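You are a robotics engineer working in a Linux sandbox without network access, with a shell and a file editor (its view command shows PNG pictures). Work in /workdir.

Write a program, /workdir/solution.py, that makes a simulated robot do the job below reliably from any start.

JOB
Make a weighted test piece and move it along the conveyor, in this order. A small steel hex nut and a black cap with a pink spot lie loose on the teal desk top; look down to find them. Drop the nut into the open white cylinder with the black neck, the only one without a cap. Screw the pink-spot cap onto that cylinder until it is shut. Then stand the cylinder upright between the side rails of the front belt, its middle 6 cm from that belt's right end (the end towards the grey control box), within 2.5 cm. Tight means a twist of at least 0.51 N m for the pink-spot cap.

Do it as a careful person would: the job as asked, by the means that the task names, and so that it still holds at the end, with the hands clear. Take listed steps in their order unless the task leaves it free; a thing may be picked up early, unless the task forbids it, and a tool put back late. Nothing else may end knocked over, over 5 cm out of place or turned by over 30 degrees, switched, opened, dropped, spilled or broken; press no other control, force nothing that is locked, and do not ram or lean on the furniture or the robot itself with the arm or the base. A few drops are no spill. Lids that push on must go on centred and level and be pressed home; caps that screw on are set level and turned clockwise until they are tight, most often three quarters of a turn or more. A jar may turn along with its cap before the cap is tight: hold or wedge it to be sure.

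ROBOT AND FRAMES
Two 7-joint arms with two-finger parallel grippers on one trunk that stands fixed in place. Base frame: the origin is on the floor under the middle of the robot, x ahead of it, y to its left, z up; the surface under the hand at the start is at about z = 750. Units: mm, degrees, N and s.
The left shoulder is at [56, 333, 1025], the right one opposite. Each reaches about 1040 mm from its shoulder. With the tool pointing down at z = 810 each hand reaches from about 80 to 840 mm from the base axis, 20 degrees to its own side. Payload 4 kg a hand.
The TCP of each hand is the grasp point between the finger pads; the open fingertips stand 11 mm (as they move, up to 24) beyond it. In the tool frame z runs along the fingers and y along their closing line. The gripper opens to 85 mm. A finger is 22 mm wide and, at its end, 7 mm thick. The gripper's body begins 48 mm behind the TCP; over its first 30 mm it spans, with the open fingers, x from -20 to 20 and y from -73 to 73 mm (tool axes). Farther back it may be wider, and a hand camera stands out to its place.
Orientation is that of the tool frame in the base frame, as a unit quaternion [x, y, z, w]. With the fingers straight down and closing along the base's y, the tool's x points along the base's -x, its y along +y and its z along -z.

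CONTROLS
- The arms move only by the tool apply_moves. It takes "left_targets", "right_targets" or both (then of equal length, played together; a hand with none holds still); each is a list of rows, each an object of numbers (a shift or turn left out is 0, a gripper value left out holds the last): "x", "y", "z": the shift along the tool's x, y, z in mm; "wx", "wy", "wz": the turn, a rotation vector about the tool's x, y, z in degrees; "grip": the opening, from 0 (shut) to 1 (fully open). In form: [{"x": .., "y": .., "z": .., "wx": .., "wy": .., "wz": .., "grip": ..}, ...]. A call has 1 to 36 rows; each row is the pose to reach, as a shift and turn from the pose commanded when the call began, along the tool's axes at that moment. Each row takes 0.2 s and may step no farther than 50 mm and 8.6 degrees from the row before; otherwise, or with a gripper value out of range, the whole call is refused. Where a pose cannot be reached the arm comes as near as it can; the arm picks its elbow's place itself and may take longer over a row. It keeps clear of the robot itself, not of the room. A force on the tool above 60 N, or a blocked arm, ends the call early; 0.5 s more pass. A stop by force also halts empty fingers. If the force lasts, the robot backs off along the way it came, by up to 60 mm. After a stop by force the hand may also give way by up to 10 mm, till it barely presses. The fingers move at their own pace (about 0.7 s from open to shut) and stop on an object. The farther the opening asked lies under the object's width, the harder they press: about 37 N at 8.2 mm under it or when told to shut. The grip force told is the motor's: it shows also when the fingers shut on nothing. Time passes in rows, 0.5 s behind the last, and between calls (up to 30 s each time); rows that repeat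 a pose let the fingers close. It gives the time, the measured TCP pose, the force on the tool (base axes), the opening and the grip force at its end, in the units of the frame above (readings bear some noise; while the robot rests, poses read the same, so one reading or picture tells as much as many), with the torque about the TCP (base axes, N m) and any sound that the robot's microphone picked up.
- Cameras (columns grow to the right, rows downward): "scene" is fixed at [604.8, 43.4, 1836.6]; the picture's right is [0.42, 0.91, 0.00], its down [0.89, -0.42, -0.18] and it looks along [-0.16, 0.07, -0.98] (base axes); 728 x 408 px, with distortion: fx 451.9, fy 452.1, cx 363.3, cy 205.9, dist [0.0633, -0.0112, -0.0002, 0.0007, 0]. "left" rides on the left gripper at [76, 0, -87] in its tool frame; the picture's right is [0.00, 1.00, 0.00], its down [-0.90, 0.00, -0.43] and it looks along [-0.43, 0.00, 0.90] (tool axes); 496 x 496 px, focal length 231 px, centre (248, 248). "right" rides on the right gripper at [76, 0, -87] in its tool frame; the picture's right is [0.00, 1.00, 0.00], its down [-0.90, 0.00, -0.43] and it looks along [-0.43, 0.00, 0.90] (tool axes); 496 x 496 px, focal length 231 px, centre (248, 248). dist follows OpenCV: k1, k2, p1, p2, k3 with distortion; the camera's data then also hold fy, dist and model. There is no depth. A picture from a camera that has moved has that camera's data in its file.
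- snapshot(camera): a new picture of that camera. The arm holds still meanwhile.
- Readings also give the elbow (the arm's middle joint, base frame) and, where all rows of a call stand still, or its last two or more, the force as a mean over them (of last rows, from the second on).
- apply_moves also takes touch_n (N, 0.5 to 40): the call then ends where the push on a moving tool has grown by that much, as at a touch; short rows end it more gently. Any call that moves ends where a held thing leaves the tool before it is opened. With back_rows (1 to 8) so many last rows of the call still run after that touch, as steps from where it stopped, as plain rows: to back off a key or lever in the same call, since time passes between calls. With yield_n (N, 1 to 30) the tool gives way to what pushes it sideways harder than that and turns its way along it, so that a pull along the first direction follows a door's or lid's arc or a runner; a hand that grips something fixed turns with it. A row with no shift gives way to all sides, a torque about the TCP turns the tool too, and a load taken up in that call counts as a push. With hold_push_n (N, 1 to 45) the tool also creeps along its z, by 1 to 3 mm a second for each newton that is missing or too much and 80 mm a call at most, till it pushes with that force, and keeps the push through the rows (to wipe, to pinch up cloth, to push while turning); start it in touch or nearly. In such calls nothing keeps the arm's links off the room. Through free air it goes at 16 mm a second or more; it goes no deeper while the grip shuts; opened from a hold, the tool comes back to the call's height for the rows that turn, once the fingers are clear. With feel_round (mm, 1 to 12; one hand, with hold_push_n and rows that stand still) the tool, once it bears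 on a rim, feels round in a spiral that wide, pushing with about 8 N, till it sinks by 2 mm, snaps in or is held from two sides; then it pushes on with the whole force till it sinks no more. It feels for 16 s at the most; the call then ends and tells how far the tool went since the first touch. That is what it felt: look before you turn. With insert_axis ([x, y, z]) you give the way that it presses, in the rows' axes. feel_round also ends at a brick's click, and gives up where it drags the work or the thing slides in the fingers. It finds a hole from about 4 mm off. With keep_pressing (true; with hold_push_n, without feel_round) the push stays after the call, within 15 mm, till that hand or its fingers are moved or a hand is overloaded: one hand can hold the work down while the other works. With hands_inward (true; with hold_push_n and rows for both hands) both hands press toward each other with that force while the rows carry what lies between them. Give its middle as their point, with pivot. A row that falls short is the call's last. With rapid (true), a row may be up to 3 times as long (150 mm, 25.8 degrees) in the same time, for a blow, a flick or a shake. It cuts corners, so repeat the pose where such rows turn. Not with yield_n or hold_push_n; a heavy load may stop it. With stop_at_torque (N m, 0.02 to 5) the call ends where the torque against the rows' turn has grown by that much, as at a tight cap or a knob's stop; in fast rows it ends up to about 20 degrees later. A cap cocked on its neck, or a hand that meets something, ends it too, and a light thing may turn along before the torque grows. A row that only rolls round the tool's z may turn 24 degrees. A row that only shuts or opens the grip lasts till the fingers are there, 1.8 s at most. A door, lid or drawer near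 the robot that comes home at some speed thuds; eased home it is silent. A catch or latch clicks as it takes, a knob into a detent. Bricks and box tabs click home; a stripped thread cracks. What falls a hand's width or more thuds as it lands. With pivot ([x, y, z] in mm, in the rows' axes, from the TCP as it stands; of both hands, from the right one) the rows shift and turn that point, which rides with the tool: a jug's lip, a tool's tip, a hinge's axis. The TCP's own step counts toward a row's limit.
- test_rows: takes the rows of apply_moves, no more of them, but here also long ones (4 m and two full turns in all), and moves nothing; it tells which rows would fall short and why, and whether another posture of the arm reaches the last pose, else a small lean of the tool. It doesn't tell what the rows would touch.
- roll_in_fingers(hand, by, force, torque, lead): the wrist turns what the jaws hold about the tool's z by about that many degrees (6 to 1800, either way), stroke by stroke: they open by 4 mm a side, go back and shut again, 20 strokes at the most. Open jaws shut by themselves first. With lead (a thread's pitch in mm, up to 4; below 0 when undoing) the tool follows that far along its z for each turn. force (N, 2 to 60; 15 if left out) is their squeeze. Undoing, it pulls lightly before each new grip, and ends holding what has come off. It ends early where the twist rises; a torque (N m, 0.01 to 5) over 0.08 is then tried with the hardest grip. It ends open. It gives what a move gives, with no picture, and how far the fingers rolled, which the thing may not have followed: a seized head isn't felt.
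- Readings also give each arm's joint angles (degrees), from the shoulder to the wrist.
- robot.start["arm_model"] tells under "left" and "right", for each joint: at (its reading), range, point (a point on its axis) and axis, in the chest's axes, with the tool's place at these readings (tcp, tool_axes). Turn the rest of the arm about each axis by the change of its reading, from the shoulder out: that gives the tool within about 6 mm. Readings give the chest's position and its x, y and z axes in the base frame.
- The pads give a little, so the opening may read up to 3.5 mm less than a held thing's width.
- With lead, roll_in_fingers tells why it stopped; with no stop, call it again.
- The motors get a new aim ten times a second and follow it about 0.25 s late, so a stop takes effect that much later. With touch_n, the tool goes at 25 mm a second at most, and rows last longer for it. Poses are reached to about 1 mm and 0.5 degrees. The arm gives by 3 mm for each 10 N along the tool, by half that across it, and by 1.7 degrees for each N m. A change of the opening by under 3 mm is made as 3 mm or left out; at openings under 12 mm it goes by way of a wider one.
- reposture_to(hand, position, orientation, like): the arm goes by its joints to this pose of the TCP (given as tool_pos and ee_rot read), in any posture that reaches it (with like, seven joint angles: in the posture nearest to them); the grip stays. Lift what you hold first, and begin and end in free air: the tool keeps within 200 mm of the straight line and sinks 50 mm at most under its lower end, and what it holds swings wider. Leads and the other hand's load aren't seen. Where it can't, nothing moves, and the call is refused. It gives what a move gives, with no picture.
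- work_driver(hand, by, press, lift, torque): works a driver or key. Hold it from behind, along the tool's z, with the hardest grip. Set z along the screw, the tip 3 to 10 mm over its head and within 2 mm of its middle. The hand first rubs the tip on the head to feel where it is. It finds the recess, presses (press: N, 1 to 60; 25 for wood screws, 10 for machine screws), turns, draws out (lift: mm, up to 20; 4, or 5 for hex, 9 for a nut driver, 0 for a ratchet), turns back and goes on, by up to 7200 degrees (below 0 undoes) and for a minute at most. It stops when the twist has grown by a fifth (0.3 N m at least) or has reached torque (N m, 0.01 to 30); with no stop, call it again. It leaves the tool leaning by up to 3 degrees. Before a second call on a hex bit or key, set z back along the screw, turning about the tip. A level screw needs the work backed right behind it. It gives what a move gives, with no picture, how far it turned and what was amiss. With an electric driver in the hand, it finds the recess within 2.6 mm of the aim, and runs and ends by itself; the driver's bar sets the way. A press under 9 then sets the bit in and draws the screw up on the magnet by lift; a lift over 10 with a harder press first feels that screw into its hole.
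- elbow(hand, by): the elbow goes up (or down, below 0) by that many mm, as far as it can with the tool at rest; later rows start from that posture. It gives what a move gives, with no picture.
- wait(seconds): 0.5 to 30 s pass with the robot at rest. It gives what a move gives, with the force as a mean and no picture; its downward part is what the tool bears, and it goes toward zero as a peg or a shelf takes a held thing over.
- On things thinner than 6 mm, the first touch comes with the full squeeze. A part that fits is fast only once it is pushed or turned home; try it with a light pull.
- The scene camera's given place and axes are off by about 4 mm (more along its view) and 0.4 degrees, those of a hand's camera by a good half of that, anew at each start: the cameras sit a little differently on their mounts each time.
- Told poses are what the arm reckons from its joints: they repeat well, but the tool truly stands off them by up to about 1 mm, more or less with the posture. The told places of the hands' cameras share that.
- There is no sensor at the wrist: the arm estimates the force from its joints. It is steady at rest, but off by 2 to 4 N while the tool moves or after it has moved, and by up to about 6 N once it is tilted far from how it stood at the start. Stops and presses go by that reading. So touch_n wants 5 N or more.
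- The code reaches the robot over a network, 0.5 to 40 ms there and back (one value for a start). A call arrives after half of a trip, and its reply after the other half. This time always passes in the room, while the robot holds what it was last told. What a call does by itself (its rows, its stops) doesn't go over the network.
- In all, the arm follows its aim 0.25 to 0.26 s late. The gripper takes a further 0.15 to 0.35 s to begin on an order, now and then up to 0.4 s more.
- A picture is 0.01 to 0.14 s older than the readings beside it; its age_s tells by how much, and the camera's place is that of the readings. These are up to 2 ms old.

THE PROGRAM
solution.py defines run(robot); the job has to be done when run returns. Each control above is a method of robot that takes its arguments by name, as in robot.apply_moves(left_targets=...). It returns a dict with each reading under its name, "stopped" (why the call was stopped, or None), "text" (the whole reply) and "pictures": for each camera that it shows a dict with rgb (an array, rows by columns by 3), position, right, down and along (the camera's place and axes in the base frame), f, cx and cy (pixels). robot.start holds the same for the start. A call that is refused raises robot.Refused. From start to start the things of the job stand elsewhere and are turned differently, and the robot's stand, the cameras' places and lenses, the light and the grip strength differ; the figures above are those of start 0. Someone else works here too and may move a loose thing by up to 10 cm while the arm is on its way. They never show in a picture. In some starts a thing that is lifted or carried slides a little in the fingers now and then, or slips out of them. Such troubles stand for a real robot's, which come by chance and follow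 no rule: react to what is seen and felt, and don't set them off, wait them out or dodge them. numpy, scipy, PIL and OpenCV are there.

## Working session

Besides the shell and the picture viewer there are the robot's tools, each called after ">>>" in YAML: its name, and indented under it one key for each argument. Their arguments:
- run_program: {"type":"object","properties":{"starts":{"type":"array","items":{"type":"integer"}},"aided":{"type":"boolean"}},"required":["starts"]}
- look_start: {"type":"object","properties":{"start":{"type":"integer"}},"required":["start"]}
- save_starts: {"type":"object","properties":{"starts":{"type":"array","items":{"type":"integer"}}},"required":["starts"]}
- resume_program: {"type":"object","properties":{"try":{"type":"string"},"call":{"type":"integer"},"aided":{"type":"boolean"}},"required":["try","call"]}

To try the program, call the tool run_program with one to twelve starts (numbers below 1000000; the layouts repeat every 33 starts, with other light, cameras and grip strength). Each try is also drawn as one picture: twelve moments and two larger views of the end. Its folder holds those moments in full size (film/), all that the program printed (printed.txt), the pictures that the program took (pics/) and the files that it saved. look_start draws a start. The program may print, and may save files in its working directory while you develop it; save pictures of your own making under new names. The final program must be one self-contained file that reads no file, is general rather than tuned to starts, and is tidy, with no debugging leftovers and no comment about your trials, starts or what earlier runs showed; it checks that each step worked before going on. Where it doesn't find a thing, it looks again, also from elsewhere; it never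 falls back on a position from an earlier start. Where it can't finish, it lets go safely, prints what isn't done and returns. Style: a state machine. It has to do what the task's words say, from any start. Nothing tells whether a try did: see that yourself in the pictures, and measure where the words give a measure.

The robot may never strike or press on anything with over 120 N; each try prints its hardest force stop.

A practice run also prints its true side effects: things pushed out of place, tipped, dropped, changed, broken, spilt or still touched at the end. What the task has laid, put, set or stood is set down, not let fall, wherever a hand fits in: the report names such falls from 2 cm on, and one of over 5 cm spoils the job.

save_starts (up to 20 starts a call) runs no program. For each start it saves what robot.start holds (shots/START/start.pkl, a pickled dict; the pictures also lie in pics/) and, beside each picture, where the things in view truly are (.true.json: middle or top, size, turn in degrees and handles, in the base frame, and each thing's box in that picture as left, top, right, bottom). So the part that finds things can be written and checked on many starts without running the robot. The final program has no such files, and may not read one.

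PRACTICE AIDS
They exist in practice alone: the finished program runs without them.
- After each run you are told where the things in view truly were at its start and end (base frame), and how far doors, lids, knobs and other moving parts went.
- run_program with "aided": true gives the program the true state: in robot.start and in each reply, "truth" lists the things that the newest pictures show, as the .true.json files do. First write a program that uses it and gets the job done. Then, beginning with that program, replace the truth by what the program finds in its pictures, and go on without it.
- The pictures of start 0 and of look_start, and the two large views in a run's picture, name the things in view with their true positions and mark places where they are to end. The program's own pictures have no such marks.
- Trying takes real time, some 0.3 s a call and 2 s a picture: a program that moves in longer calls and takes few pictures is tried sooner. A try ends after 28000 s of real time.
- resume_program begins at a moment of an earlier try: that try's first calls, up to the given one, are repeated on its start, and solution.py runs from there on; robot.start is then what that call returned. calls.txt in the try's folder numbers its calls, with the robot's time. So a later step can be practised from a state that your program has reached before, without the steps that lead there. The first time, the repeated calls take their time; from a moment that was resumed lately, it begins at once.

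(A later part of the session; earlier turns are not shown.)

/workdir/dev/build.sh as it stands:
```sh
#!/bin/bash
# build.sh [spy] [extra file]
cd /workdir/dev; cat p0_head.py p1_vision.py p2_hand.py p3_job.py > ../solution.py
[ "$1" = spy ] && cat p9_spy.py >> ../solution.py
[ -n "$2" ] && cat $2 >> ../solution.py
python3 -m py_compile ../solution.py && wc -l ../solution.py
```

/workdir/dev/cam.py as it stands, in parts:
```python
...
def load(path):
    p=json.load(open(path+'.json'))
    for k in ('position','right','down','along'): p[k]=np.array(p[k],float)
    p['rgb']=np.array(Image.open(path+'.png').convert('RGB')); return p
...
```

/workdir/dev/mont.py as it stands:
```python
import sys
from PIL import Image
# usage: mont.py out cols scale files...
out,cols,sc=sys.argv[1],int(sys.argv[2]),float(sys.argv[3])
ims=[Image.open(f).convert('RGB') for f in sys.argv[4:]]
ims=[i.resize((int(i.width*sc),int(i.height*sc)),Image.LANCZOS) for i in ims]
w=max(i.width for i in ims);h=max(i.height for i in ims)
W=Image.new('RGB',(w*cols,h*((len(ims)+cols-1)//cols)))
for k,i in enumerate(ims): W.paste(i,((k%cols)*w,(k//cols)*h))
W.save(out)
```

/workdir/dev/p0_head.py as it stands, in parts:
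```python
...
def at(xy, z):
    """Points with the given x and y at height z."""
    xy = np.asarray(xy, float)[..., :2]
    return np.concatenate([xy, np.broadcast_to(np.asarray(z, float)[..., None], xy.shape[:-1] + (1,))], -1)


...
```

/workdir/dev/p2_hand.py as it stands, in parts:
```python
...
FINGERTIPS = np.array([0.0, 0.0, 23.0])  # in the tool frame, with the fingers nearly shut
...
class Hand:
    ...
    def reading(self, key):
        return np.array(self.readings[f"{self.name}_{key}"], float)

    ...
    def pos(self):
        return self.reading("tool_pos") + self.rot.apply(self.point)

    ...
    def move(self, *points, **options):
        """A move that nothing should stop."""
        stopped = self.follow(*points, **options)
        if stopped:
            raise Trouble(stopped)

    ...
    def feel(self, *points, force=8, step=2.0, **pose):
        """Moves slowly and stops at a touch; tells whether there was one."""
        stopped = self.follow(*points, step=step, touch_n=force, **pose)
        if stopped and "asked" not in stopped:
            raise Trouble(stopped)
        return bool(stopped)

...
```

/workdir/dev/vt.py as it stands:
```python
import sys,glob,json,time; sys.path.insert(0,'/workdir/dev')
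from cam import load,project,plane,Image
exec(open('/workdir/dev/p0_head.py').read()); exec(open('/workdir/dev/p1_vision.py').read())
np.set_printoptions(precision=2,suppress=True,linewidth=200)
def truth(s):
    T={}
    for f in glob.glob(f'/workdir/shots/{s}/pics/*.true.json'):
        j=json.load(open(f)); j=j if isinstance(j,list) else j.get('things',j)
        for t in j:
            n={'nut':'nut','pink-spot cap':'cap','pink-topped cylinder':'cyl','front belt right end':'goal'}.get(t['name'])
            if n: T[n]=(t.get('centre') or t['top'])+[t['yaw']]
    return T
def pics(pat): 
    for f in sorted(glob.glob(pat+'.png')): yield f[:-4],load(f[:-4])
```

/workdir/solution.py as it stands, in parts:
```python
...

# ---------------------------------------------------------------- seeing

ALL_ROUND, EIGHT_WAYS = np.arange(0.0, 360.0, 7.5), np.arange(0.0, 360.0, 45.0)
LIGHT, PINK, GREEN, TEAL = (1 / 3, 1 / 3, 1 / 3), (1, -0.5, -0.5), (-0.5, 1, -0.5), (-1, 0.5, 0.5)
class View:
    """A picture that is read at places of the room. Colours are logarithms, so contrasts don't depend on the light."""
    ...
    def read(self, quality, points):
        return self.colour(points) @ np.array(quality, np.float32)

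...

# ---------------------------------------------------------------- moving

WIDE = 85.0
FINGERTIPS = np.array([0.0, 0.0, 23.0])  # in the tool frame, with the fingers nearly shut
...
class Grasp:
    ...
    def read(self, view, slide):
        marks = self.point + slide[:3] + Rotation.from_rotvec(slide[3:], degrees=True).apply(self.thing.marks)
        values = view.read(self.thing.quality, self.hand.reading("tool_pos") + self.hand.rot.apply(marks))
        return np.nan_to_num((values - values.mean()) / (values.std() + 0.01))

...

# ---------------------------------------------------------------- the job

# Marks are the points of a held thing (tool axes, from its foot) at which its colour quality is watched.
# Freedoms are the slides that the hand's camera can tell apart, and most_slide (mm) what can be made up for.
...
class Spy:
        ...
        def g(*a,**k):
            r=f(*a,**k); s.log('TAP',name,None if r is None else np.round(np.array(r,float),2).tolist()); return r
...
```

>>> run_program:
  starts: [0,5,7,1,2,4]
  aided: true

```text
start 0: the program ran to its end; ended at 135 s after 99 calls; force stops 0; side effects: spare on the floor; picture: runs/026_start0/film.png
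truly, at the start (base frame, mm): nut middle [304.0, -63.0, 754.0], turned 73.0 degrees; pink-topped cylinder middle [650.0, 289.0, 864.0], turned -90.0 degrees; front belt right end top [648.0, -130.0, 829.0], turned -90.0 degrees; pink-spot cap middle [470.0, -70.0, 756.0], turned -90.0 degrees; front drive wheel middle [640.0, -166.0, 801.0], turned to 0.0 degrees (shut 0.0, open 360.0); sensor lead middle [634.0, -178.0, 759.0]; speed table note middle [569.0, -271.0, 751.0], its own corners [[516.0, -221.0, 750.0], [516.0, -321.0, 750.0], [621.0, -321.0, 750.0], [621.0, -221.0, 750.0]], 100% lying open; front belt selector middle [546.0, -372.0, 802.0], turned to 0.0 degrees (shut -45.0, open 45.0); power switch middle [609.0, -360.0, 796.0], turned to 11.0 degrees (shut -11.0, open 11.0); control lead middle [729.0, -187.0, 788.0]; pin note middle [661.0, -261.0, 750.0], its own corners [[637.0, -220.0, 750.0], [656.0, -308.0, 750.0], [686.0, -301.0, 750.0], [667.0, -213.0, 750.0]], 100% lying open; rear belt selector middle [546.0, -438.0, 802.0], turned to 0.0 degrees (shut -45.0, open 45.0)
truly, at the end (base frame, mm): pink-topped cylinder middle [648.0, 303.0, 864.0], turned -127.0 degrees; front belt right end top [648.0, -130.0, 829.0], turned -90.0 degrees; blue-spot cap middle [561.0, -667.0, 821.0], turned -90.0 degrees; mode dial middle [546.0, -569.0, 802.0], turned to 0.0 degrees (shut 0.0, open 60.0); green-spot cap middle [561.0, -739.0, 821.0], turned -40.0 degrees; front idler wheel middle [641.0, 309.0, 801.0], turned to 0.0 degrees (shut 0.0, open 360.0); speed dial middle [546.0, -504.0, 802.0], turned to 90.0 degrees (shut 0.0, open 180.0); emergency stop button middle [608.0, -571.0, 819.0], slid to 0.0 (shut 0.0, open 6.0); blue-topped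 cylinder middle [561.0, -667.0, 789.0], turned -90.0 degrees; yellow-spot cap middle [629.0, -667.0, 821.0], turned 10.0 degrees; green-topped cylinder middle [561.0, -739.0, 789.0], turned -40.0 degrees; rear belt selector middle [546.0, -438.0, 802.0], turned to 0.0 degrees (shut -45.0, open 45.0); reset button middle [609.0, -520.0, 794.0], slid to -0.0 (shut 0.0, open 3.0); yellow-topped cylinder middle [629.0, -667.0, 789.0], turned 10.0 degrees; jog button middle [609.0, -485.0, 794.0], slid to -0.0 (shut 0.0, open 3.0); grey test piece tray middle [595.0, -703.0, 759.0], turned -90.0 degrees
truly, parts that move: front drive wheel turns from 0 (shut) to 360 (open) degrees: 0 at the start, 0 to 0 on the way, 0 at the end; front belt selector turns from -45 (shut) to 45 (open) degrees: 0 at the start, 0 to 0 on the way, 0 at the end; power switch turns from -11 (shut) to 11 (open) degrees: 11 at the start, 11 to 11 on the way, 11 at the end; rear belt selector turns from -45 (shut) to 45 (open) degrees: 0 at the start, 0 to 0 on the way, 0 at the end; front idler wheel turns from 0 (shut) to 360 (open) degrees: 0 at the start, 0 to 0 on the way, 0 at the end; jog button slides from 0 (shut) to 3 (open) mm: -0 at the start, -0 to -0 on the way, -0 at the end; rear drive wheel turns from 0 (shut) to 360 (open) degrees: 0 at the start, 0 to 0 on the way, 0 at the end; mode dial turns from 0 (shut) to 60 (open) degrees: 0 at the start, 0 to 0 on the way, 0 at the end
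DROP 2 -23 -55 769 90 pic 18
MISS 20
MISS 21
MISS 25
DROP 4 1205 67 4 0 pic 29

start 5: the program ran to its end; ended at 150 s after 116 calls; force stops 0; side effects: cylinder tipped; picture: runs/026_start5/film.png
truly, at the start (base frame, mm): nut middle [361.0, -228.0, 754.0], turned -61.0 degrees; pink-topped cylinder middle [700.0, 289.0, 864.0], turned -90.0 degrees; front belt right end top [698.0, -130.0, 829.0], turned -90.0 degrees; pink-spot cap middle [520.0, -70.0, 756.0], turned -90.0 degrees
truly, at the end (base frame, mm): nut middle [679.0, 233.0, 833.0], turned -67.0 degrees; front belt right end top [698.0, -130.0, 829.0], turned -90.0 degrees; front idler wheel middle [691.0, 309.0, 801.0], turned to 0.0 degrees (shut 0.0, open 360.0); blue-spot cap middle [611.0, -667.0, 821.0], turned -90.0 degrees; mode dial middle [596.0, -569.0, 802.0], turned to 0.0 degrees (shut 0.0, open 60.0); speed dial middle [596.0, -504.0, 802.0], turned to 90.0 degrees (shut 0.0, open 180.0); blue-topped cylinder middle [611.0, -667.0, 789.0], turned -90.0 degrees; emergency stop button middle [658.0, -571.0, 819.0], slid to 0.0 (shut 0.0, open 6.0); green-topped cylinder middle [611.0, -739.0, 789.0], turned -40.0 degrees; rear belt selector middle [596.0, -438.0, 802.0], turned to 0.0 degrees (shut -45.0, open 45.0); reset button middle [659.0, -520.0, 794.0], slid to -0.0 (shut 0.0, open 3.0); jog button middle [659.0, -485.0, 794.0], slid to -0.0 (shut 0.0, open 3.0); yellow-topped cylinder middle [679.0, -667.0, 789.0], turned 10.0 degrees; grey test piece tray middle [645.0, -703.0, 759.0], turned -90.0 degrees; front belt selector middle [596.0, -372.0, 802.0], turned to 0.0 degrees (shut -45.0, open 45.0); pink-spot cap middle [520.0, -70.0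, 756.0], turned -90.0 degrees
truly, parts that move: front idler wheel turns from 0 (shut) to 360 (open) degrees: 0 at the start, 0 to 0 on the way, 0 at the end; front drive wheel turns from 0 (shut) to 360 (open) degrees: 0 at the start, 0 to 0 on the way, 0 at the end; power switch turns from -11 (shut) to 11 (open) degrees: 11 at the start, 11 to 11 on the way, 11 at the end; front belt selector turns from -45 (shut) to 45 (open) degrees: 0 at the start, 0 to 0 on the way, 0 at the end; rear belt selector turns from -45 (shut) to 45 (open) degrees: 0 at the start, 0 to 0 on the way, 0 at the end; jog button slides from 0 (shut) to 3 (open) mm: -0 at the start, -0 to -0 on the way, -0 at the end; speed dial turns from 0 (shut) to 180 (open) degrees: 90 at the start, 90 to 90 on the way, 90 at the end; rear drive wheel turns from 0 (shut) to 360 (open) degrees: 0 at the start, 0 to 0 on the way, 0 at the end
T stopped in row 5 (left hand): the held thing left the tool; the comman
DROP -1 -452 -315 754 0 pic 16
DROP 2 -13 -65 765 180 pic 23
DROP 4 -56 -17 833 0 pic 34

start 7: the program ran to its end; ended at 237 s after 170 calls; force stops 0; side effects: none; picture: runs/026_start7/film.png
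truly, at the start (base frame, mm): nut middle [277.0, -257.0, 754.0], turned 54.0 degrees; pink-topped cylinder middle [650.0, 239.0, 864.0], turned -90.0 degrees; front belt right end top [648.0, -180.0, 829.0], turned -90.0 degrees; pink-spot cap middle [470.0, -120.0, 756.0], turned -90.0 degrees; front drive wheel middle [640.0, -216.0, 801.0], turned to 0.0 degrees (shut 0.0, open 360.0); front belt selector middle [546.0, -422.0, 802.0], turned to 0.0 degrees (shut -45.0, open 45.0); speed table note middle [569.0, -321.0, 751.0], its own corners [[516.0, -271.0, 750.0], [516.0, -371.0, 750.0], [621.0, -371.0, 750.0], [621.0, -271.0, 750.0]], 100% lying open; sensor lead middle [634.0, -228.0, 759.0]; power switch middle [609.0, -410.0, 796.0], turned to 11.0 degrees (shut -11.0, open 11.0); rear belt selector middle [546.0, -488.0, 802.0], turned to 0.0 degrees (shut -45.0, open 45.0)
truly, at the end (base frame, mm): nut middle [590.0, 146.0, 765.0], turned -48.0 degrees; pink-topped cylinder middle [655.0, 247.0, 864.0], turned -110.0 degrees; front belt right end top [648.0, -180.0, 829.0], turned -90.0 degrees; mode dial middle [546.0, -619.0, 802.0], turned to 0.0 degrees (shut 0.0, open 60.0); blue-spot cap middle [561.0, -717.0, 821.0], turned -90.0 degrees; speed dial middle [546.0, -554.0, 802.0], turned to 90.0 degrees (shut 0.0, open 180.0); front idler wheel middle [641.0, 259.0, 801.0], turned to 0.0 degrees (shut 0.0, open 360.0); emergency stop button middle [608.0, -621.0, 819.0], slid to 0.0 (shut 0.0, open 6.0); rear belt selector middle [546.0, -488.0, 802.0], turned to 0.0 degrees (shut -45.0, open 45.0); blue-topped cylinder middle [561.0, -717.0, 789.0], turned -90.0 degrees; reset button middle [609.0, -570.0, 794.0], slid to -0.0 (shut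 0.0, open 3.0); jog button middle [609.0, -535.0, 794.0], slid to -0.0 (shut 0.0, open 3.0); front belt selector middle [546.0, -422.0, 802.0], turned to 0.0 degrees (shut -45.0, open 45.0); green-topped cylinder middle [561.0, -789.0, 789.0], turned -40.0 degrees; yellow-topped cylinder middle [629.0, -717.0, 789.0], turned 10.0 degrees; grey test piece tray middle [595.0, -753.0, 759.0], turned -90.0 degrees
truly, parts that move: front drive wheel turns from 0 (shut) to 360 (open) degrees: 0 at the start, 0 to 0 on the way, 0 at the end; front belt selector turns from -45 (shut) to 45 (open) degrees: 0 at the start, 0 to 0 on the way, 0 at the end; power switch turns from -11 (shut) to 11 (open) degrees: 11 at the start, 11 to 11 on the way, 11 at the end; rear belt selector turns from -45 (shut) to 45 (open) degrees: 0 at the start, 0 to 0 on the way, 0 at the end; front idler wheel turns from 0 (shut) to 360 (open) degrees: 0 at the start, 0 to 0 on the way, 0 at the end; jog button slides from 0 (shut) to 3 (open) mm: -0 at the start, -0 to -0 on the way, -0 at the end; laptop lid turns from 0 (shut) to 135 (open) degrees: 100.9 at the start, 100.9 to 100.9 on the way, 100.9 at the end; speed dial turns from 0 (shut) to 180 (open) degrees: 90 at the start, 90 to 90 on the way, 90 at the end
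T stopped in row 13 (left hand): the held thing left the tool; the comma
DROP -1 -118 -197 754 0 pic 16
DROP 4 -91 -52 765 0 pic 23
MISS 25
T the fingers didn't come down beside it
MISS 29
T the fingers didn't come down beside it
MISS 33
T the fingers didn't come down beside it
MISS 37
T the fingers didn't come down beside it
MISS 41
T the fingers didn't come down beside it
MISS 45
T the fingers didn't come down beside it
MISS 49
T the fingers didn't come down beside it
MISS 53
T the fingers didn't come down beside it

start 1: the program ran to its end; ended at 137 s after 94 calls; force stops 0; side effects: none; picture: runs/026_start1/film.png
truly, at the start (base frame, mm): nut middle [282.0, -227.0, 754.0], turned 32.0 degrees; pink-topped cylinder middle [650.0, 289.0, 864.0], turned -90.0 degrees; front belt right end top [648.0, -130.0, 829.0], turned -90.0 degrees; pink-spot cap middle [470.0, -70.0, 756.0], turned -90.0 degrees
truly, at the end (base frame, mm): nut middle [657.0, 219.0, 837.0], turned 112.0 degrees; pink-topped cylinder middle [656.0, 295.0, 864.0], turned -99.0 degrees; front belt right end top [648.0, -130.0, 829.0], turned -90.0 degrees; blue-spot cap middle [561.0, -667.0, 821.0], turned -90.0 degrees; mode dial middle [546.0, -569.0, 802.0], turned to 0.0 degrees (shut 0.0, open 60.0); green-spot cap middle [561.0, -739.0, 821.0], turned -40.0 degrees; front idler wheel middle [641.0, 309.0, 801.0], turned to 0.0 degrees (shut 0.0, open 360.0); speed dial middle [546.0, -504.0, 802.0], turned to 90.0 degrees (shut 0.0, open 180.0); emergency stop button middle [608.0, -571.0, 819.0], slid to 0.0 (shut 0.0, open 6.0); blue-topped cylinder middle [561.0, -667.0, 789.0], turned -90.0 degrees; yellow-spot cap middle [629.0, -667.0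, 821.0], turned 10.0 degrees; green-topped cylinder middle [561.0, -739.0, 789.0], turned -40.0 degrees; rear belt selector middle [546.0, -438.0, 802.0], turned to 0.0 degrees (shut -45.0, open 45.0); reset button middle [609.0, -520.0, 794.0], slid to -0.0 (shut 0.0, open 3.0); yellow-topped cylinder middle [629.0, -667.0, 789.0], turned 10.0 degrees; jog button middle [609.0, -485.0, 794.0], slid to -0.0 (shut 0.0, open 3.0)
truly, parts that move: front drive wheel turns from 0 (shut) to 360 (open) degrees: 0 at the start, 0 to 0 on the way, 0 at the end; power switch turns from -11 (shut) to 11 (open) degrees: 11 at the start, 11 to 11 on the way, 11 at the end; front belt selector turns from -45 (shut) to 45 (open) degrees: 0 at the start, 0 to 0 on the way, 0 at the end; rear drive wheel turns from 0 (shut) to 360 (open) degrees: 0 at the start, 0 to 0 on the way, 0 at the end; rear belt selector turns from -45 (shut) to 45 (open) degrees: 0 at the start, 0 to 0 on the way, 0 at the end; jog button slides from 0 (shut) to 3 (open) mm: -0 at the start, -0 to -0 on the way, -0 at the end; speed dial turns from 0 (shut) to 180 (open) degrees: 90 at the start, 90 to 90 on the way, 90 at the end; rear idler wheel turns from 0 (shut) to 360 (open) degrees: 0 at the start, 0 to 0 on the way, 0 at the end
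DROP 2 -21 -81 765 0 pic 16
DROP 4 -71 10 837 90 pic 27

start 2: the program ran to its end; ended at 195 s after 153 calls; force stops 0; side effects: none; picture: runs/026_start2/film.png
truly, at the start (base frame, mm): nut middle [358.0, -343.0, 754.0], turned 16.0 degrees; pink-topped cylinder middle [600.0, 289.0, 864.0], turned -90.0 degrees; front belt right end top [598.0, -130.0, 829.0], turned -90.0 degrees; front drive wheel middle [590.0, -166.0, 801.0], turned to 0.0 degrees (shut 0.0, open 360.0); pink-spot cap middle [420.0, -70.0, 756.0], turned -90.0 degrees; sensor lead middle [584.0, -178.0, 759.0]; speed table note middle [519.0, -271.0, 751.0], its own corners [[466.0, -221.0, 750.0], [466.0, -321.0, 750.0], [571.0, -321.0, 750.0], [571.0, -221.0, 750.0]], 100% lying open; front belt selector middle [496.0, -372.0, 802.0], turned to 0.0 degrees (shut -45.0, open 45.0); control lead middle [679.0, -187.0, 788.0]; power switch middle [559.0, -360.0, 796.0], turned to 11.0 degrees (shut -11.0, open 11.0); pin note middle [611.0, -261.0, 750.0], its own corners [[587.0, -220.0, 750.0], [606.0, -308.0, 750.0], [636.0, -301.0, 750.0], [617.0, -213.0, 750.0]], 100% lying open
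truly, at the end (base frame, mm): nut middle [585.0, 278.0, 837.0], turned -158.0 degrees; pink-topped cylinder middle [605.0, 301.0, 864.0], turned -111.0 degrees; front belt right end top [598.0, -130.0, 829.0], turned -90.0 degrees; blue-spot cap middle [511.0, -667.0, 821.0], turned -90.0 degrees; mode dial middle [496.0, -569.0, 802.0], turned to 0.0 degrees (shut 0.0, open 60.0); green-spot cap middle [511.0, -739.0, 821.0], turned -40.0 degrees; emergency stop button middle [558.0, -571.0, 819.0], slid to 0.0 (shut 0.0, open 6.0); speed dial middle [496.0, -504.0, 802.0], turned to 90.0 degrees (shut 0.0, open 180.0); yellow-spot cap middle [579.0, -667.0, 821.0], turned 10.0 degrees; blue-topped cylinder middle [511.0, -667.0, 789.0], turned -90.0 degrees; front idler wheel middle [591.0, 309.0, 801.0], turned to 0.0 degrees (shut 0.0, open 360.0); orange-spot cap middle [579.0, -739.0, 821.0], turned 60.0 degrees; green-topped cylinder middle [511.0, -739.0, 789.0], turned -40.0 degrees; reset button middle [559.0, -520.0, 794.0], slid to -0.0 (shut 0.0, open 3.0); rear belt selector middle [496.0, -438.0, 802.0], turned to 0.0 degrees (shut -45.0, open 45.0); yellow-topped cylinder middle [579.0, -667.0, 789.0], turned 10.0 degrees
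truly, parts that move: front drive wheel turns from 0 (shut) to 360 (open) degrees: 0 at the start, 0 to 0 on the way, 0 at the end; front belt selector turns from -45 (shut) to 45 (open) degrees: 0 at the start, 0 to 0 on the way, 0 at the end; power switch turns from -11 (shut) to 11 (open) degrees: 11 at the start, 11 to 11 on the way, 11 at the end; front idler wheel turns from 0 (shut) to 360 (open) degrees: 0 at the start, 0 to 0 on the way, 0 at the end; rear belt selector turns from -45 (shut) to 45 (open) degrees: 0 at the start, 0 to 0 on the way, 0 at the end; jog button slides from 0 (shut) to 3 (open) mm: -0 at the start, -0 to -0 on the way, -0 at the end; rear drive wheel turns from 0 (shut) to 360 (open) degrees: 0 at the start, 0 to 0 on the way, 0 at the end; mode dial turns from 0 (shut) to 60 (open) degrees: 0 at the start, 0 to 0 on the way, 0 at the end
T stopped in row 3 (right hand): the held thing left the tool; the comma
T stopped in row 6 (right hand): the held thing left the tool; the comma
T stopped in row 10 (left hand): the held thing left the tool; the comma
DROP -1 -267 -193 754 0 pic 26
DROP 4 -34 -78 765 0 pic 33
DROP 4 -12 -10 837 90 pic 44

start 4: the program ran to its end; ended at 74 s after 50 calls; force stops 0; side effects: none; picture: runs/026_start4/film.png
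truly, at the start (base frame, mm): nut middle [382.0, -247.0, 754.0], turned 92.0 degrees; pink-topped cylinder middle [600.0, 289.0, 864.0], turned -90.0 degrees; front belt right end top [598.0, -130.0, 829.0], turned -90.0 degrees; front drive wheel middle [590.0, -166.0, 801.0], turned to 0.0 degrees (shut 0.0, open 360.0); pink-spot cap middle [420.0, -70.0, 756.0], turned -90.0 degrees; sensor lead middle [584.0, -178.0, 759.0]; speed table note middle [519.0, -271.0, 751.0], its own corners [[466.0, -221.0, 750.0], [466.0, -321.0, 750.0], [571.0, -321.0, 750.0], [571.0, -221.0, 750.0]], 100% lying open; front belt selector middle [496.0, -372.0, 802.0], turned to 0.0 degrees (shut -45.0, open 45.0); front idler wheel middle [591.0, 309.0, 801.0], turned to 0.0 degrees (shut 0.0, open 360.0); control lead middle [679.0, -187.0, 788.0]; power switch middle [559.0, -360.0, 796.0], turned to 11.0 degrees (shut -11.0, open 11.0); pin note middle [611.0, -261.0, 750.0], its own corners [[587.0, -220.0, 750.0], [606.0, -308.0, 750.0], [636.0, -301.0, 750.0], [617.0, -213.0, 750.0]], 100% lying open; rear belt selector middle [496.0, -438.0, 802.0], turned to 0.0 degrees (shut -45.0, open 45.0)
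truly, at the end (base frame, mm): nut middle [548.0, 250.0, 765.0], turned -31.0 degrees; pink-topped cylinder middle [600.0, 289.0, 864.0], turned -90.0 degrees; front belt right end top [598.0, -130.0, 829.0], turned -90.0 degrees; blue-spot cap middle [511.0, -667.0, 821.0], turned -90.0 degrees; mode dial middle [496.0, -569.0, 802.0], turned to 0.0 degrees (shut 0.0, open 60.0); green-spot cap middle [511.0, -739.0, 821.0], turned -40.0 degrees; emergency stop button middle [558.0, -571.0, 819.0], slid to 0.0 (shut 0.0, open 6.0); speed dial middle [496.0, -504.0, 802.0], turned to 90.0 degrees (shut 0.0, open 180.0); yellow-spot cap middle [579.0, -667.0, 821.0], turned 10.0 degrees; blue-topped cylinder middle [511.0, -667.0, 789.0], turned -90.0 degrees; orange-spot cap middle [579.0, -739.0, 821.0], turned 60.0 degrees; green-topped cylinder middle [511.0, -739.0, 789.0], turned -40.0 degrees; reset button middle [559.0, -520.0, 794.0], slid to -0.0 (shut 0.0, open 3.0); rear belt selector middle [496.0, -438.0, 802.0], turned to 0.0 degrees (shut -45.0, open 45.0); yellow-topped cylinder middle [579.0, -667.0, 789.0], turned 10.0 degrees; jog button middle [559.0, -485.0, 794.0], slid to -0.0 (shut 0.0, open 3.0)
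truly, parts that move: front drive wheel turns from 0 (shut) to 360 (open) degrees: 0 at the start, 0 to 0 on the way, 0 at the end; front belt selector turns from -45 (shut) to 45 (open) degrees: 0 at the start, 0 to 0 on the way, 0 at the end; front idler wheel turns from 0 (shut) to 360 (open) degrees: 0 at the start, 0 to 0 on the way, 0 at the end; power switch turns from -11 (shut) to 11 (open) degrees: 11 at the start, 11 to 11 on the way, 11 at the end; rear belt selector turns from -45 (shut) to 45 (open) degrees: 0 at the start, 0 to 0 on the way, 0 at the end; jog button slides from 0 (shut) to 3 (open) mm: -0 at the start, -0 to -0 on the way, -0 at the end; rear drive wheel turns from 0 (shut) to 360 (open) degrees: 0 at the start, 0 to 0 on the way, 0 at the end; speed dial turns from 0 (shut) to 180 (open) degrees: 90 at the start, 90 to 90 on the way, 90 at the end
DROP 2 -38 -43 765 0 pic 16
```

```bash
cd /workdir && grep -n "pick" runs/026_start7/log.txt | sed -n '22,40p' | cut -c1-230; ls runs/026_start7 | tr '\n' ' ' | sed 's/d[0-9]*_[a-z_?]*.json//g' | cut -c1-1100; python3 dev/mont.py /tmp/m.png 3 1.0 runs/026_start7/d2{2,5,6}*.png runs/026_start0/d2{0,1}*.png runs/026_start4/d15*.png
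```

```text
63:#58 81.2 pick aL [444.9, 117.5, 752.8] y141 t-0 F [0, -1, 0] Tz 0.22 0.15 o 16.0 30 q [17, 41, -18, 107, 21, 35, -9] | nut[446, 117, 754, 81, 0] cap[470, -120, 756, -90, 0] cyl[650, 239, 864, -90, 0] |  
64:#59 SNAP d20_pick_left
65:#60 82.4 pick aL [445.2, 116.9, 770.1] y141 t0 F [0, 0, 0] Tz 0.12 0.14 o 16.0 29 q [15, 39, -20, 106, 20, 38, -7] | nut[446, 117, 774, 81, 0] cap[470, -120, 756, -90, 0] cyl[650, 239, 864, -90, 0] |  
79:#73 99.3 pick aL [481.5, 143.3, 929.0] y181 t35 F [1, -1, -1] Tz 0.27 0.11 o 85.1 0 q [43, 12, 6, 125, 55, 24, -86] | nut[590, 146, 765, -48, 0] cap[470, -120, 756, -90, 0] cyl[655, 247, 864, -110, 0] |  
80:#74 101.3 pick aL [558.1, 146.1, 820.7] y181 t35 F [2, 0, -1] Tz 0.21 0.06 o 85.1 0 q [64, 40, 48, 122, 73, -11, -108] | nut[590, 146, 765, -48, 0] cap[470, -120, 756, -90, 0] cyl[655, 247, 864, -110, 0] |  
81:#75 SNAP d25_pick_left
83:#76 102.9 pick aL [564.7, 145.2, 811.3] y181 t35 F [2, 0, -1] Tz 0.29 0.13 o 36.4 0 q [64, 42, 48, 121, 71, -12, -107] | nut[590, 146, 765, -48, 0] cap[470, -120, 756, -90, 0] cyl[655, 247, 864, -110, 0] |  
84:#77 104.0 pick aL [586.3, 146.5, 780.6] y181 t35 F [2, 0, -2] Tz 0.4 0.06 o 36.4 0 q [62, 50, 50, 119, 64, -19, -102] | nut[590, 146, 765, -48, 0] cap[470, -120, 756, -90, 0] cyl[655, 247, 864, -110, 0] |  
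85:#78 SNAP d26_pick_left
86:#79 104.8 pick aL [590.9, 144.9, 775.7] y181 t35 F [0, -2, 0] Tz 0.3 0.07 o 36.4 0 q [62, 51, 50, 118, 65, -18, -104] | nut[590, 146, 765, -48, 0] cap[470, -120, 756, -90, 0] cyl[655, 247, 864, -110, 0] |  
87:#80 106.1 pick aL [590.4, 145.8, 775.1] y181 t35 F [0, -1, 0] Tz 0.22 0.15 o 36.4 0 q [63, 52, 52, 118, 62, -20, -102] | nut[590, 146, 765, -48, 0] cap[470, -120, 756, -90, 0] cyl[655, 247, 864, -110, 0] | stopped in row 3 (lef
93:#85 116.7 pick aL [481.9, 144.5, 930.1] y181 t35 F [2, -1, -2] Tz 0.25 0.05 o 85.1 0 q [43, 12, 6, 124, 54, 25, -85] | nut[590, 146, 765, -48, 0] cap[470, -120, 756, -90, 0] cyl[655, 247, 864, -110, 0] |  
94:#86 118.5 pick aL [557.3, 145.7, 820.4] y181 t35 F [1, 0, -2] Tz 0.13 0.07 o 85.1 0 q [64, 40, 47, 122, 71, -10, -106] | nut[590, 146, 765, -48, 0] cap[470, -120, 756, -90, 0] cyl[655, 247, 864, -110, 0] |  
95:#87 SNAP d29_pick_left
97:#88 120.0 pick aL [565.3, 144.9, 811.8] y181 t35 F [1, 0, -2] Tz 0.21 0.07 o 36.1 0 q [63, 42, 48, 121, 69, -12, -105] | nut[590, 146, 765, -48, 0] cap[470, -120, 756, -90, 0] cyl[655, 247, 864, -110, 0] |  
98:#89 121.2 pick aL [585.9, 146.6, 780.5] y181 t35 F [2, 0, -1] Tz 0.22 0.05 o 36.1 0 q [62, 50, 50, 119, 64, -18, -102] | nut[590, 146, 765, -48, 0] cap[470, -120, 756, -90, 0] cyl[655, 247, 864, -110, 0] |  
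99:#90 SNAP d30_pick_left
100:#91 122.0 pick aL [590.4, 143.9, 775.3] y181 t35 F [0, -1, 1] Tz 0.38 0.14 o 36.4 1 q [61, 50, 50, 118, 64, -19, -103] | nut[590, 146, 765, -48, 0] cap[470, -120, 756, -90, 0] cyl[655, 247, 864, -110, 0] |  
101:#92 122.7 pick aL [590.4, 144.4, 775.0] y181 t35 F [0, -2, 1] Tz 0.42 0.14 o 36.1 0 q [62, 51, 50, 118, 63, -19, -102] | nut[590, 146, 765, -48, 0] cap[470, -120, 756, -90, 0] cyl[655, 247, 864, -110, 0] |  
calls.txt  d00_find_belt_right.png  d01_find_belt_right.png  d02_find_belt_right.png  d03_find_belt_right.png  d04_find_cylinder_left.png  d05_find_cylinder_left.png  d06_find_cylinder_left.png  d07_find_cylinder_left.png  d08_find_cylinder_left.png  d09_find_cylinder_left.png  d10_scene_view_scene.png  d11_pick_left.png  d12_pick_left.png  d13_pick_left.png  d14_?_left.png  d15_?_left.png  d16_look_from_left.png  d17_scene_view_scene.png  d18_pick_left.png  d19_pick_left.png  d20_pick_left.png  d21_?_left.png  d22_?_left.png  d23_look_from_left.png  d24_scene_view_scene.png  d25_pick_left.png  d26_pick_left.png  d27_look_from_left.png  d28_scene_view_scene.png  d29_pick_left.png  d30_pick_left.png  d31_look_from_left.png  d32_scene_view_scene.png  d33_pick_left.png  d34_pick_left.png  d35_look_from_left.png  d36_scene_view_scene.png  d37_pick_left.png  d38_pick_left.png  d39_look_from_left.png  d40_scene_view_scene.png  d41_pick_left.png  d42_pick_left.png  d43_look_from_left.png  d44_scene_view_scene.png  d45_pick_left.png  d46_pick_left.png  d47_look_from_left.png  d48_scene_view_
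```

View /tmp/m.png

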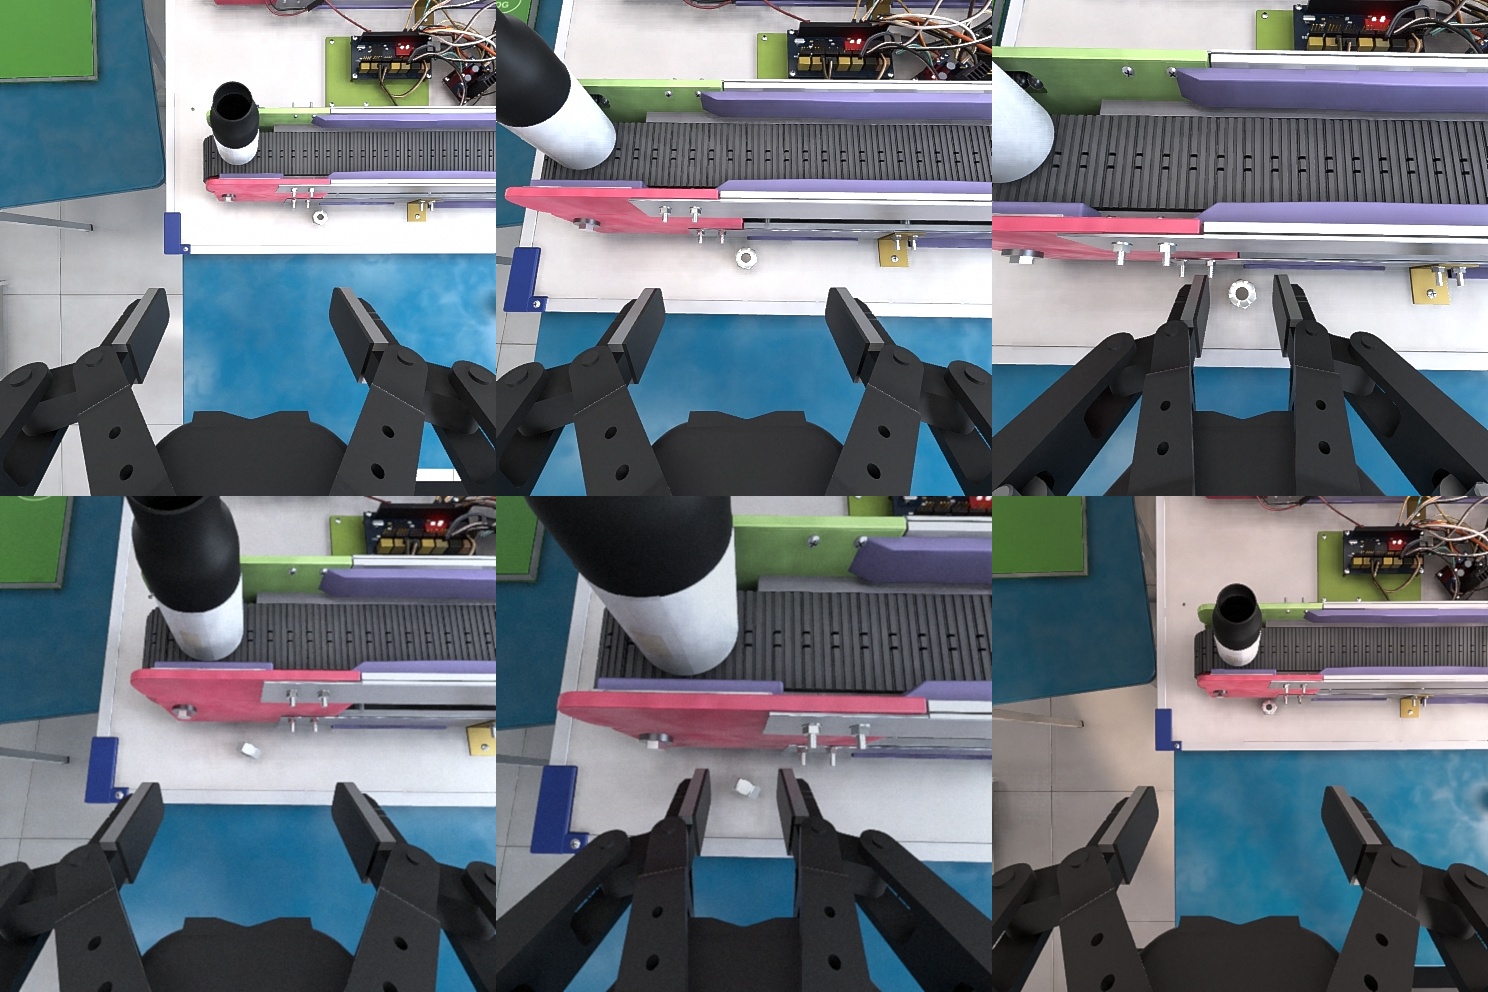

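```bash
cd /workdir && grep -h "pick aL" runs/026_start{0,1,5,7}/log.txt | grep "stopped" | sed 's/q \[.*| stopped/ stopped/' | cut -c1-130 | head -14; cat > dev/x_probe.py <<'EOF'

def body(j):
    j.belt_end=np.array([598.,-190.]); j.heading=90.; j.cylinder=np.array([600.,289.])
    L=j.left; L.point=FINGERTIPS+(11,0,0)
    L.move(at((470,250),900),yaw=180,tilt=35,opening=0)
    for y in (309,285,225,209,190,150,110):
        out=[]
        for z in (776,781,787,800):
            L.move(at((530,y),z+4)); L.move(at((535,y),z))
            t=L.feel(at((580,y),z),force=12)
            out.append((z,round(L.pos[0]-598,1),round(L.pos[2]),t,np.round(L.reading('force')).tolist()))
            L.move(at((530,y),z+2))
        print(y,*out)
EOF
dev/build.sh spy x_probe.py
```

```text
#40 57.7 pick aL [307.3, -126.7, 750.0] y133 t0 F [0, 2, -1] Tz -0.06 -0.11 o 36.5 0  stopped in row 9 (left hand): the force on t
#64 86.1 pick aL [585.4, 265.1, 761.9] y181 t35 F [-1, 1, -2] Tz -0.09 0.01 o 36.1 0  stopped in row 9 (left hand): the force on t
#83 108.0 pick aL [436.1, 1.1, 749.8] y135 t-0 F [-1, 1, -1] Tz -0.02 0.03 o 36.5 0  stopped in row 9 (left hand): the force on th
#34 54.5 pick aL [281.8, -227.4, 750.0] y153 t0 F [0, 0, 0] Tz -0.03 0.05 o 36.5 0  stopped in row 10 (left hand): the force on th
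#58 86.0 pick aL [567.6, 269.7, 762.3] y180 t36 F [-1, -1, 2] Tz -0.1 0.0 o 36.8 0  stopped in row 9 (left hand): the force on the
#78 108.5 pick aL [435.5, 7.9, 749.8] y114 t0 F [1, 0, 3] Tz -0.04 -0.02 o 36.5 0  stopped in row 9 (left hand): the force on the 
#34 55.0 pick aL [359.8, -227.3, 749.8] y120 t0 F [0, 2, 2] Tz 0.12 -0.2 o 36.0 0  stopped in row 10 (left hand): the force on the
#56 82.5 pick aL [380.2, -162.7, 749.7] y132 t-0 F [0, 1, 2] Tz 0.04 -0.21 o 36.0 0  stopped in row 9 (left hand): the force on th
#81 110.9 pick aL [630.2, 276.3, 761.9] y180 t35 F [-1, 2, 0] Tz -0.04 -0.04 o 36.5 1  stopped in row 9 (left hand): the force on 
#100 131.8 pick aL [487.9, 5.2, 749.8] y142 t0 F [-1, 1, 2] Tz -0.16 -0.16 o 36.0 0  stopped in row 10 (left hand): the force on t
#34 54.8 pick aL [276.2, -258.6, 749.9] y173 t0 F [0, 0, 2] Tz 0.3 0.14 o 36.4 0  stopped in row 9 (left hand): the force on the t
#56 79.2 pick aL [445.2, 116.2, 750.1] y141 t0 F [0, -1, 2] Tz 0.28 0.13 o 36.1 0  stopped in row 9 (left hand): the force on the 
#80 106.1 pick aL [590.4, 145.8, 775.1] y181 t35 F [0, -1, 0] Tz 0.22 0.15 o 36.4 0  stopped in row 3 (left hand): the force on th
#93 124.0 pick aL [590.0, 145.3, 774.9] y181 t35 F [-2, -1, 2] Tz 0.27 0.17 o 36.4 0  stopped in row 3 (left hand): the force on t
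1038 ../solution.py
```

>>> resume_program:
  try: "026_start4"
  call: 50
  aided: true

```text
start 4: the program ran to its end; ended at 255 s after 113 calls; force stops 0; side effects: none; picture: runs/027_start4/film.png
truly, at the start (base frame, mm): nut middle [382.0, -247.0, 754.0], turned 92.0 degrees; pink-topped cylinder middle [600.0, 289.0, 864.0], turned -90.0 degrees; front belt right end top [598.0, -130.0, 829.0], turned -90.0 degrees; front drive wheel middle [590.0, -166.0, 801.0], turned to 0.0 degrees (shut 0.0, open 360.0); pink-spot cap middle [420.0, -70.0, 756.0], turned -90.0 degrees; sensor lead middle [584.0, -178.0, 759.0]; speed table note middle [519.0, -271.0, 751.0], its own corners [[466.0, -221.0, 750.0], [466.0, -321.0, 750.0], [571.0, -321.0, 750.0], [571.0, -221.0, 750.0]], 100% lying open; front belt selector middle [496.0, -372.0, 802.0], turned to 0.0 degrees (shut -45.0, open 45.0); front idler wheel middle [591.0, 309.0, 801.0], turned to 0.0 degrees (shut 0.0, open 360.0); control lead middle [679.0, -187.0, 788.0]; power switch middle [559.0, -360.0, 796.0], turned to 11.0 degrees (shut -11.0, open 11.0); pin note middle [611.0, -261.0, 750.0], its own corners [[587.0, -220.0, 750.0], [606.0, -308.0, 750.0], [636.0, -301.0, 750.0], [617.0, -213.0, 750.0]], 100% lying open; rear belt selector middle [496.0, -438.0, 802.0], turned to 0.0 degrees (shut -45.0, open 45.0)
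truly, at the end (base frame, mm): nut middle [548.0, 250.0, 765.0], turned -31.0 degrees; pink-topped cylinder middle [600.0, 289.0, 864.0], turned -90.0 degrees; front belt right end top [598.0, -130.0, 829.0], turned -90.0 degrees; pink-spot cap middle [420.0, -70.0, 756.0], turned -90.0 degrees; front idler wheel middle [591.0, 309.0, 801.0], turned to 0.0 degrees (shut 0.0, open 360.0); blue-spot cap middle [511.0, -667.0, 821.0], turned -90.0 degrees; front drive wheel middle [590.0, -166.0, 801.0], turned to 0.0 degrees (shut 0.0, open 360.0); mode dial middle [496.0, -569.0, 802.0], turned to 0.0 degrees (shut 0.0, open 60.0); green-spot cap middle [511.0, -739.0, 821.0], turned -40.0 degrees; emergency stop button middle [558.0, -571.0, 819.0], slid to 0.0 (shut 0.0, open 6.0); sensor lead middle [584.0, -178.0, 759.0]; speed dial middle [496.0, -504.0, 802.0], turned to 90.0 degrees (shut 0.0, open 180.0); yellow-spot cap middle [579.0, -667.0, 821.0], turned 10.0 degrees; blue-topped cylinder middle [511.0, -667.0, 789.0], turned -90.0 degrees; orange-spot cap middle [579.0, -739.0, 821.0], turned 60.0 degrees; green-topped cylinder middle [511.0, -739.0, 789.0], turned -40.0 degrees
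truly, parts that move: front drive wheel turns from 0 (shut) to 360 (open) degrees: 0 at the start, 0 to 0 on the way, 0 at the end; front belt selector turns from -45 (shut) to 45 (open) degrees: 0 at the start, 0 to 0 on the way, 0 at the end; front idler wheel turns from 0 (shut) to 360 (open) degrees: 0 at the start, 0 to 0 on the way, 0 at the end; power switch turns from -11 (shut) to 11 (open) degrees: 11 at the start, 11 to 11 on the way, 11 at the end; rear belt selector turns from -45 (shut) to 45 (open) degrees: 0 at the start, 0 to 0 on the way, 0 at the end; jog button slides from 0 (shut) to 3 (open) mm: -0 at the start, -0 to -0 on the way, -0 at the end; mode dial turns from 0 (shut) to 60 (open) degrees: 0 at the start, 0 to 0 on the way, 0 at the end; emergency stop button slides from 0 (shut) to 6 (open) mm: 0 at the start, 0 to 0 on the way, 0 at the end
309 (776, np.float64(-38.0), 776, True, [0.0, 0.0, 4.0]) (781, np.float64(-37.9), 781, True, [0.0, 1.0, 2.0]) (787, np.float64(-37.9), 786, True, [-1.0, 1.0, 2.0]) (800, np.float64(-44.7), 800, True, [-2.0, -1.0, 2.0])
285 (776, np.float64(-37.9), 776, True, [-2.0, 0.0, 3.0]) (781, np.float64(-37.9), 781, True, [-1.0, -2.0, 3.0]) (787, np.float64(-37.7), 787, True, [-2.0, -0.0, 1.0]) (800, np.float64(-37.8), 800, True, [-1.0, -2.0, 3.0])
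225 (776, np.float64(-41.7), 774, True, [-2.0, -0.0, -0.0]) (781, np.float64(-40.3), 782, True, [-1.0, -1.0, 4.0]) (787, np.float64(-37.9), 787, True, [-0.0, -2.0, 2.0]) (800, np.float64(-37.8), 800, True, [-1.0, 0.0, 2.0])
209 (776, np.float64(-42.9), 776, True, [1.0, -2.0, -0.0]) (781, np.float64(-49.6), 781, True, [-2.0, -3.0, 4.0]) (787, np.float64(-37.9), 788, True, [-4.0, -0.0, 4.0]) (800, np.float64(-37.9), 800, True, [0.0, -1.0, 4.0])
190 (776, np.float64(-39.6), 776, True, [-2.0, -1.0, 4.0]) (781, np.float64(-39.5), 781, True, [0.0, 0.0, 3.0]) (787, np.float64(-37.9), 787, True, [-1.0, -1.0, 4.0]) (800, np.float64(-31.2), 800, True, [-1.0, 0.0, 4.0])
150 (776, np.float64(-39.6), 776, True, [0.0, -0.0, 4.0]) (781, np.float64(-39.5), 781, True, [-0.0, -1.0, 1.0]) (787, np.float64(-37.5), 787, True, [1.0, 1.0, 2.0]) (800, np.float64(-25.9), 797, True, [-1.0, -1.0, 2.0])
110 (776, np.float64(-39.6), 776, True, [0.0, -1.0, 2.0]) (781, np.float64(-39.7), 781, True, [-2.0, -1.0, 4.0]) (787, np.float64(-36.6), 788, True, [-1.0, -2.0, 4.0]) (800, np.float64(-26.1), 798, True, [-2.0, -2.0, 4.0])
```

```bash
cd /workdir && python3 - <<'EOF'
s=open('dev/clean_v1.py').read()
a=s.index('\n\n# ---------------------------------------------------------------- seeing'); b=s.index('\n\n# ---------------------------------------------------------------- moving'); c=s.index('\n\n# ---------------------------------------------------------------- the job')
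for f,t in zip(('p0_head','p1_vision','p2_hand','p3_job'),(s[:a],s[a:b],s[b:c],s[c:])): open(f'dev/{f}.py','w').write(t)
EOF
dev/build.sh && cmp solution.py dev/clean_v1.py
python3 - <<'EOF'
exec(open('/workdir/dev/vt.py').read())
for f in ('runs/026_start4/d15_?_left','runs/026_start7/d22_?_left','runs/026_start7/d25_pick_left'):
    p=load(f); v=View(p,np.array(p['shift'])); g=np.array(p['T']['goal'][:2])
    ac=np.arange(-125,-90,1.)
    for z in (750,761):
        t=v.read(TEAL,at(np.c_[g[0]+ac,np.full(len(ac),g[1]+350)],z)); print(f,z,ac[np.argmin(np.diff(t))],p['belt_end'],p['heading'],g)
p=load('runs/026_start4/d10_scene_view_scene'); v=View(p); g=np.array(p['T']['goal'][:2]); al=np.arange(-120,30,4.)
print(np.c_[al,v.read(TEAL,at(np.c_[np.full(len(al),g[0]-70),g[1]-60+al],755))].T)
EOF
grep -h END runs/02[2-6]*/log.txt | sed 's/{.*//' | awk -F']' '{print $4}' | awk '{print $1}' | sort | uniq -c
```

```text
947 ../solution.py
runs/026_start4/d15_?_left 750 -107.0 [598.7701789473928, -188.06056866048976] 91.0 [ 598. -130.]
runs/026_start4/d15_?_left 761 -107.0 [598.7701789473928, -188.06056866048976] 91.0 [ 598. -130.]
runs/026_start7/d22_?_left 750 -106.0 [648.7443903496215, -237.36196629136316] 91.0 [ 648. -180.]
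runs/026_start7/d22_?_left 761 -106.0 [648.7443903496215, -237.36196629136316] 91.0 [ 648. -180.]
runs/026_start7/d25_pick_left 750 -106.0 [648.7443903496215, -237.36196629136316] 91.0 [ 648. -180.]
runs/026_start7/d25_pick_left 761 -105.0 [648.7443903496215, -237.36196629136316] 91.0 [ 648. -180.]
[[-120.   -116.   -112.   -108.   -104.   -100.    -96.    -92.    -88.    -84.    -80.    -76.    -72.    -68.    -64.    -60.    -56.    -52.    -48.    -44.    -40.    -36.    -32.    -28.
   -24.    -20.    -16.    -12.     -8.     -4.      0.      4.      8.     12.     16.     20.     24.     28.  ]
 [   0.08    0.09    0.09    0.09    0.1     0.1     0.1     0.09    0.09    0.09    0.09    0.08    0.07    0.08    0.08    0.08    0.08    0.07    0.07    0.07    0.08    0.09    0.18    0.41
     0.43    0.42    0.4     0.3    -0.     -0.03   -0.03   -0.03   -0.02   -0.02   -0.01   -0.02   -0.02   -0.02]]
      2 89.0
     12 90.0
      6 91.0
```

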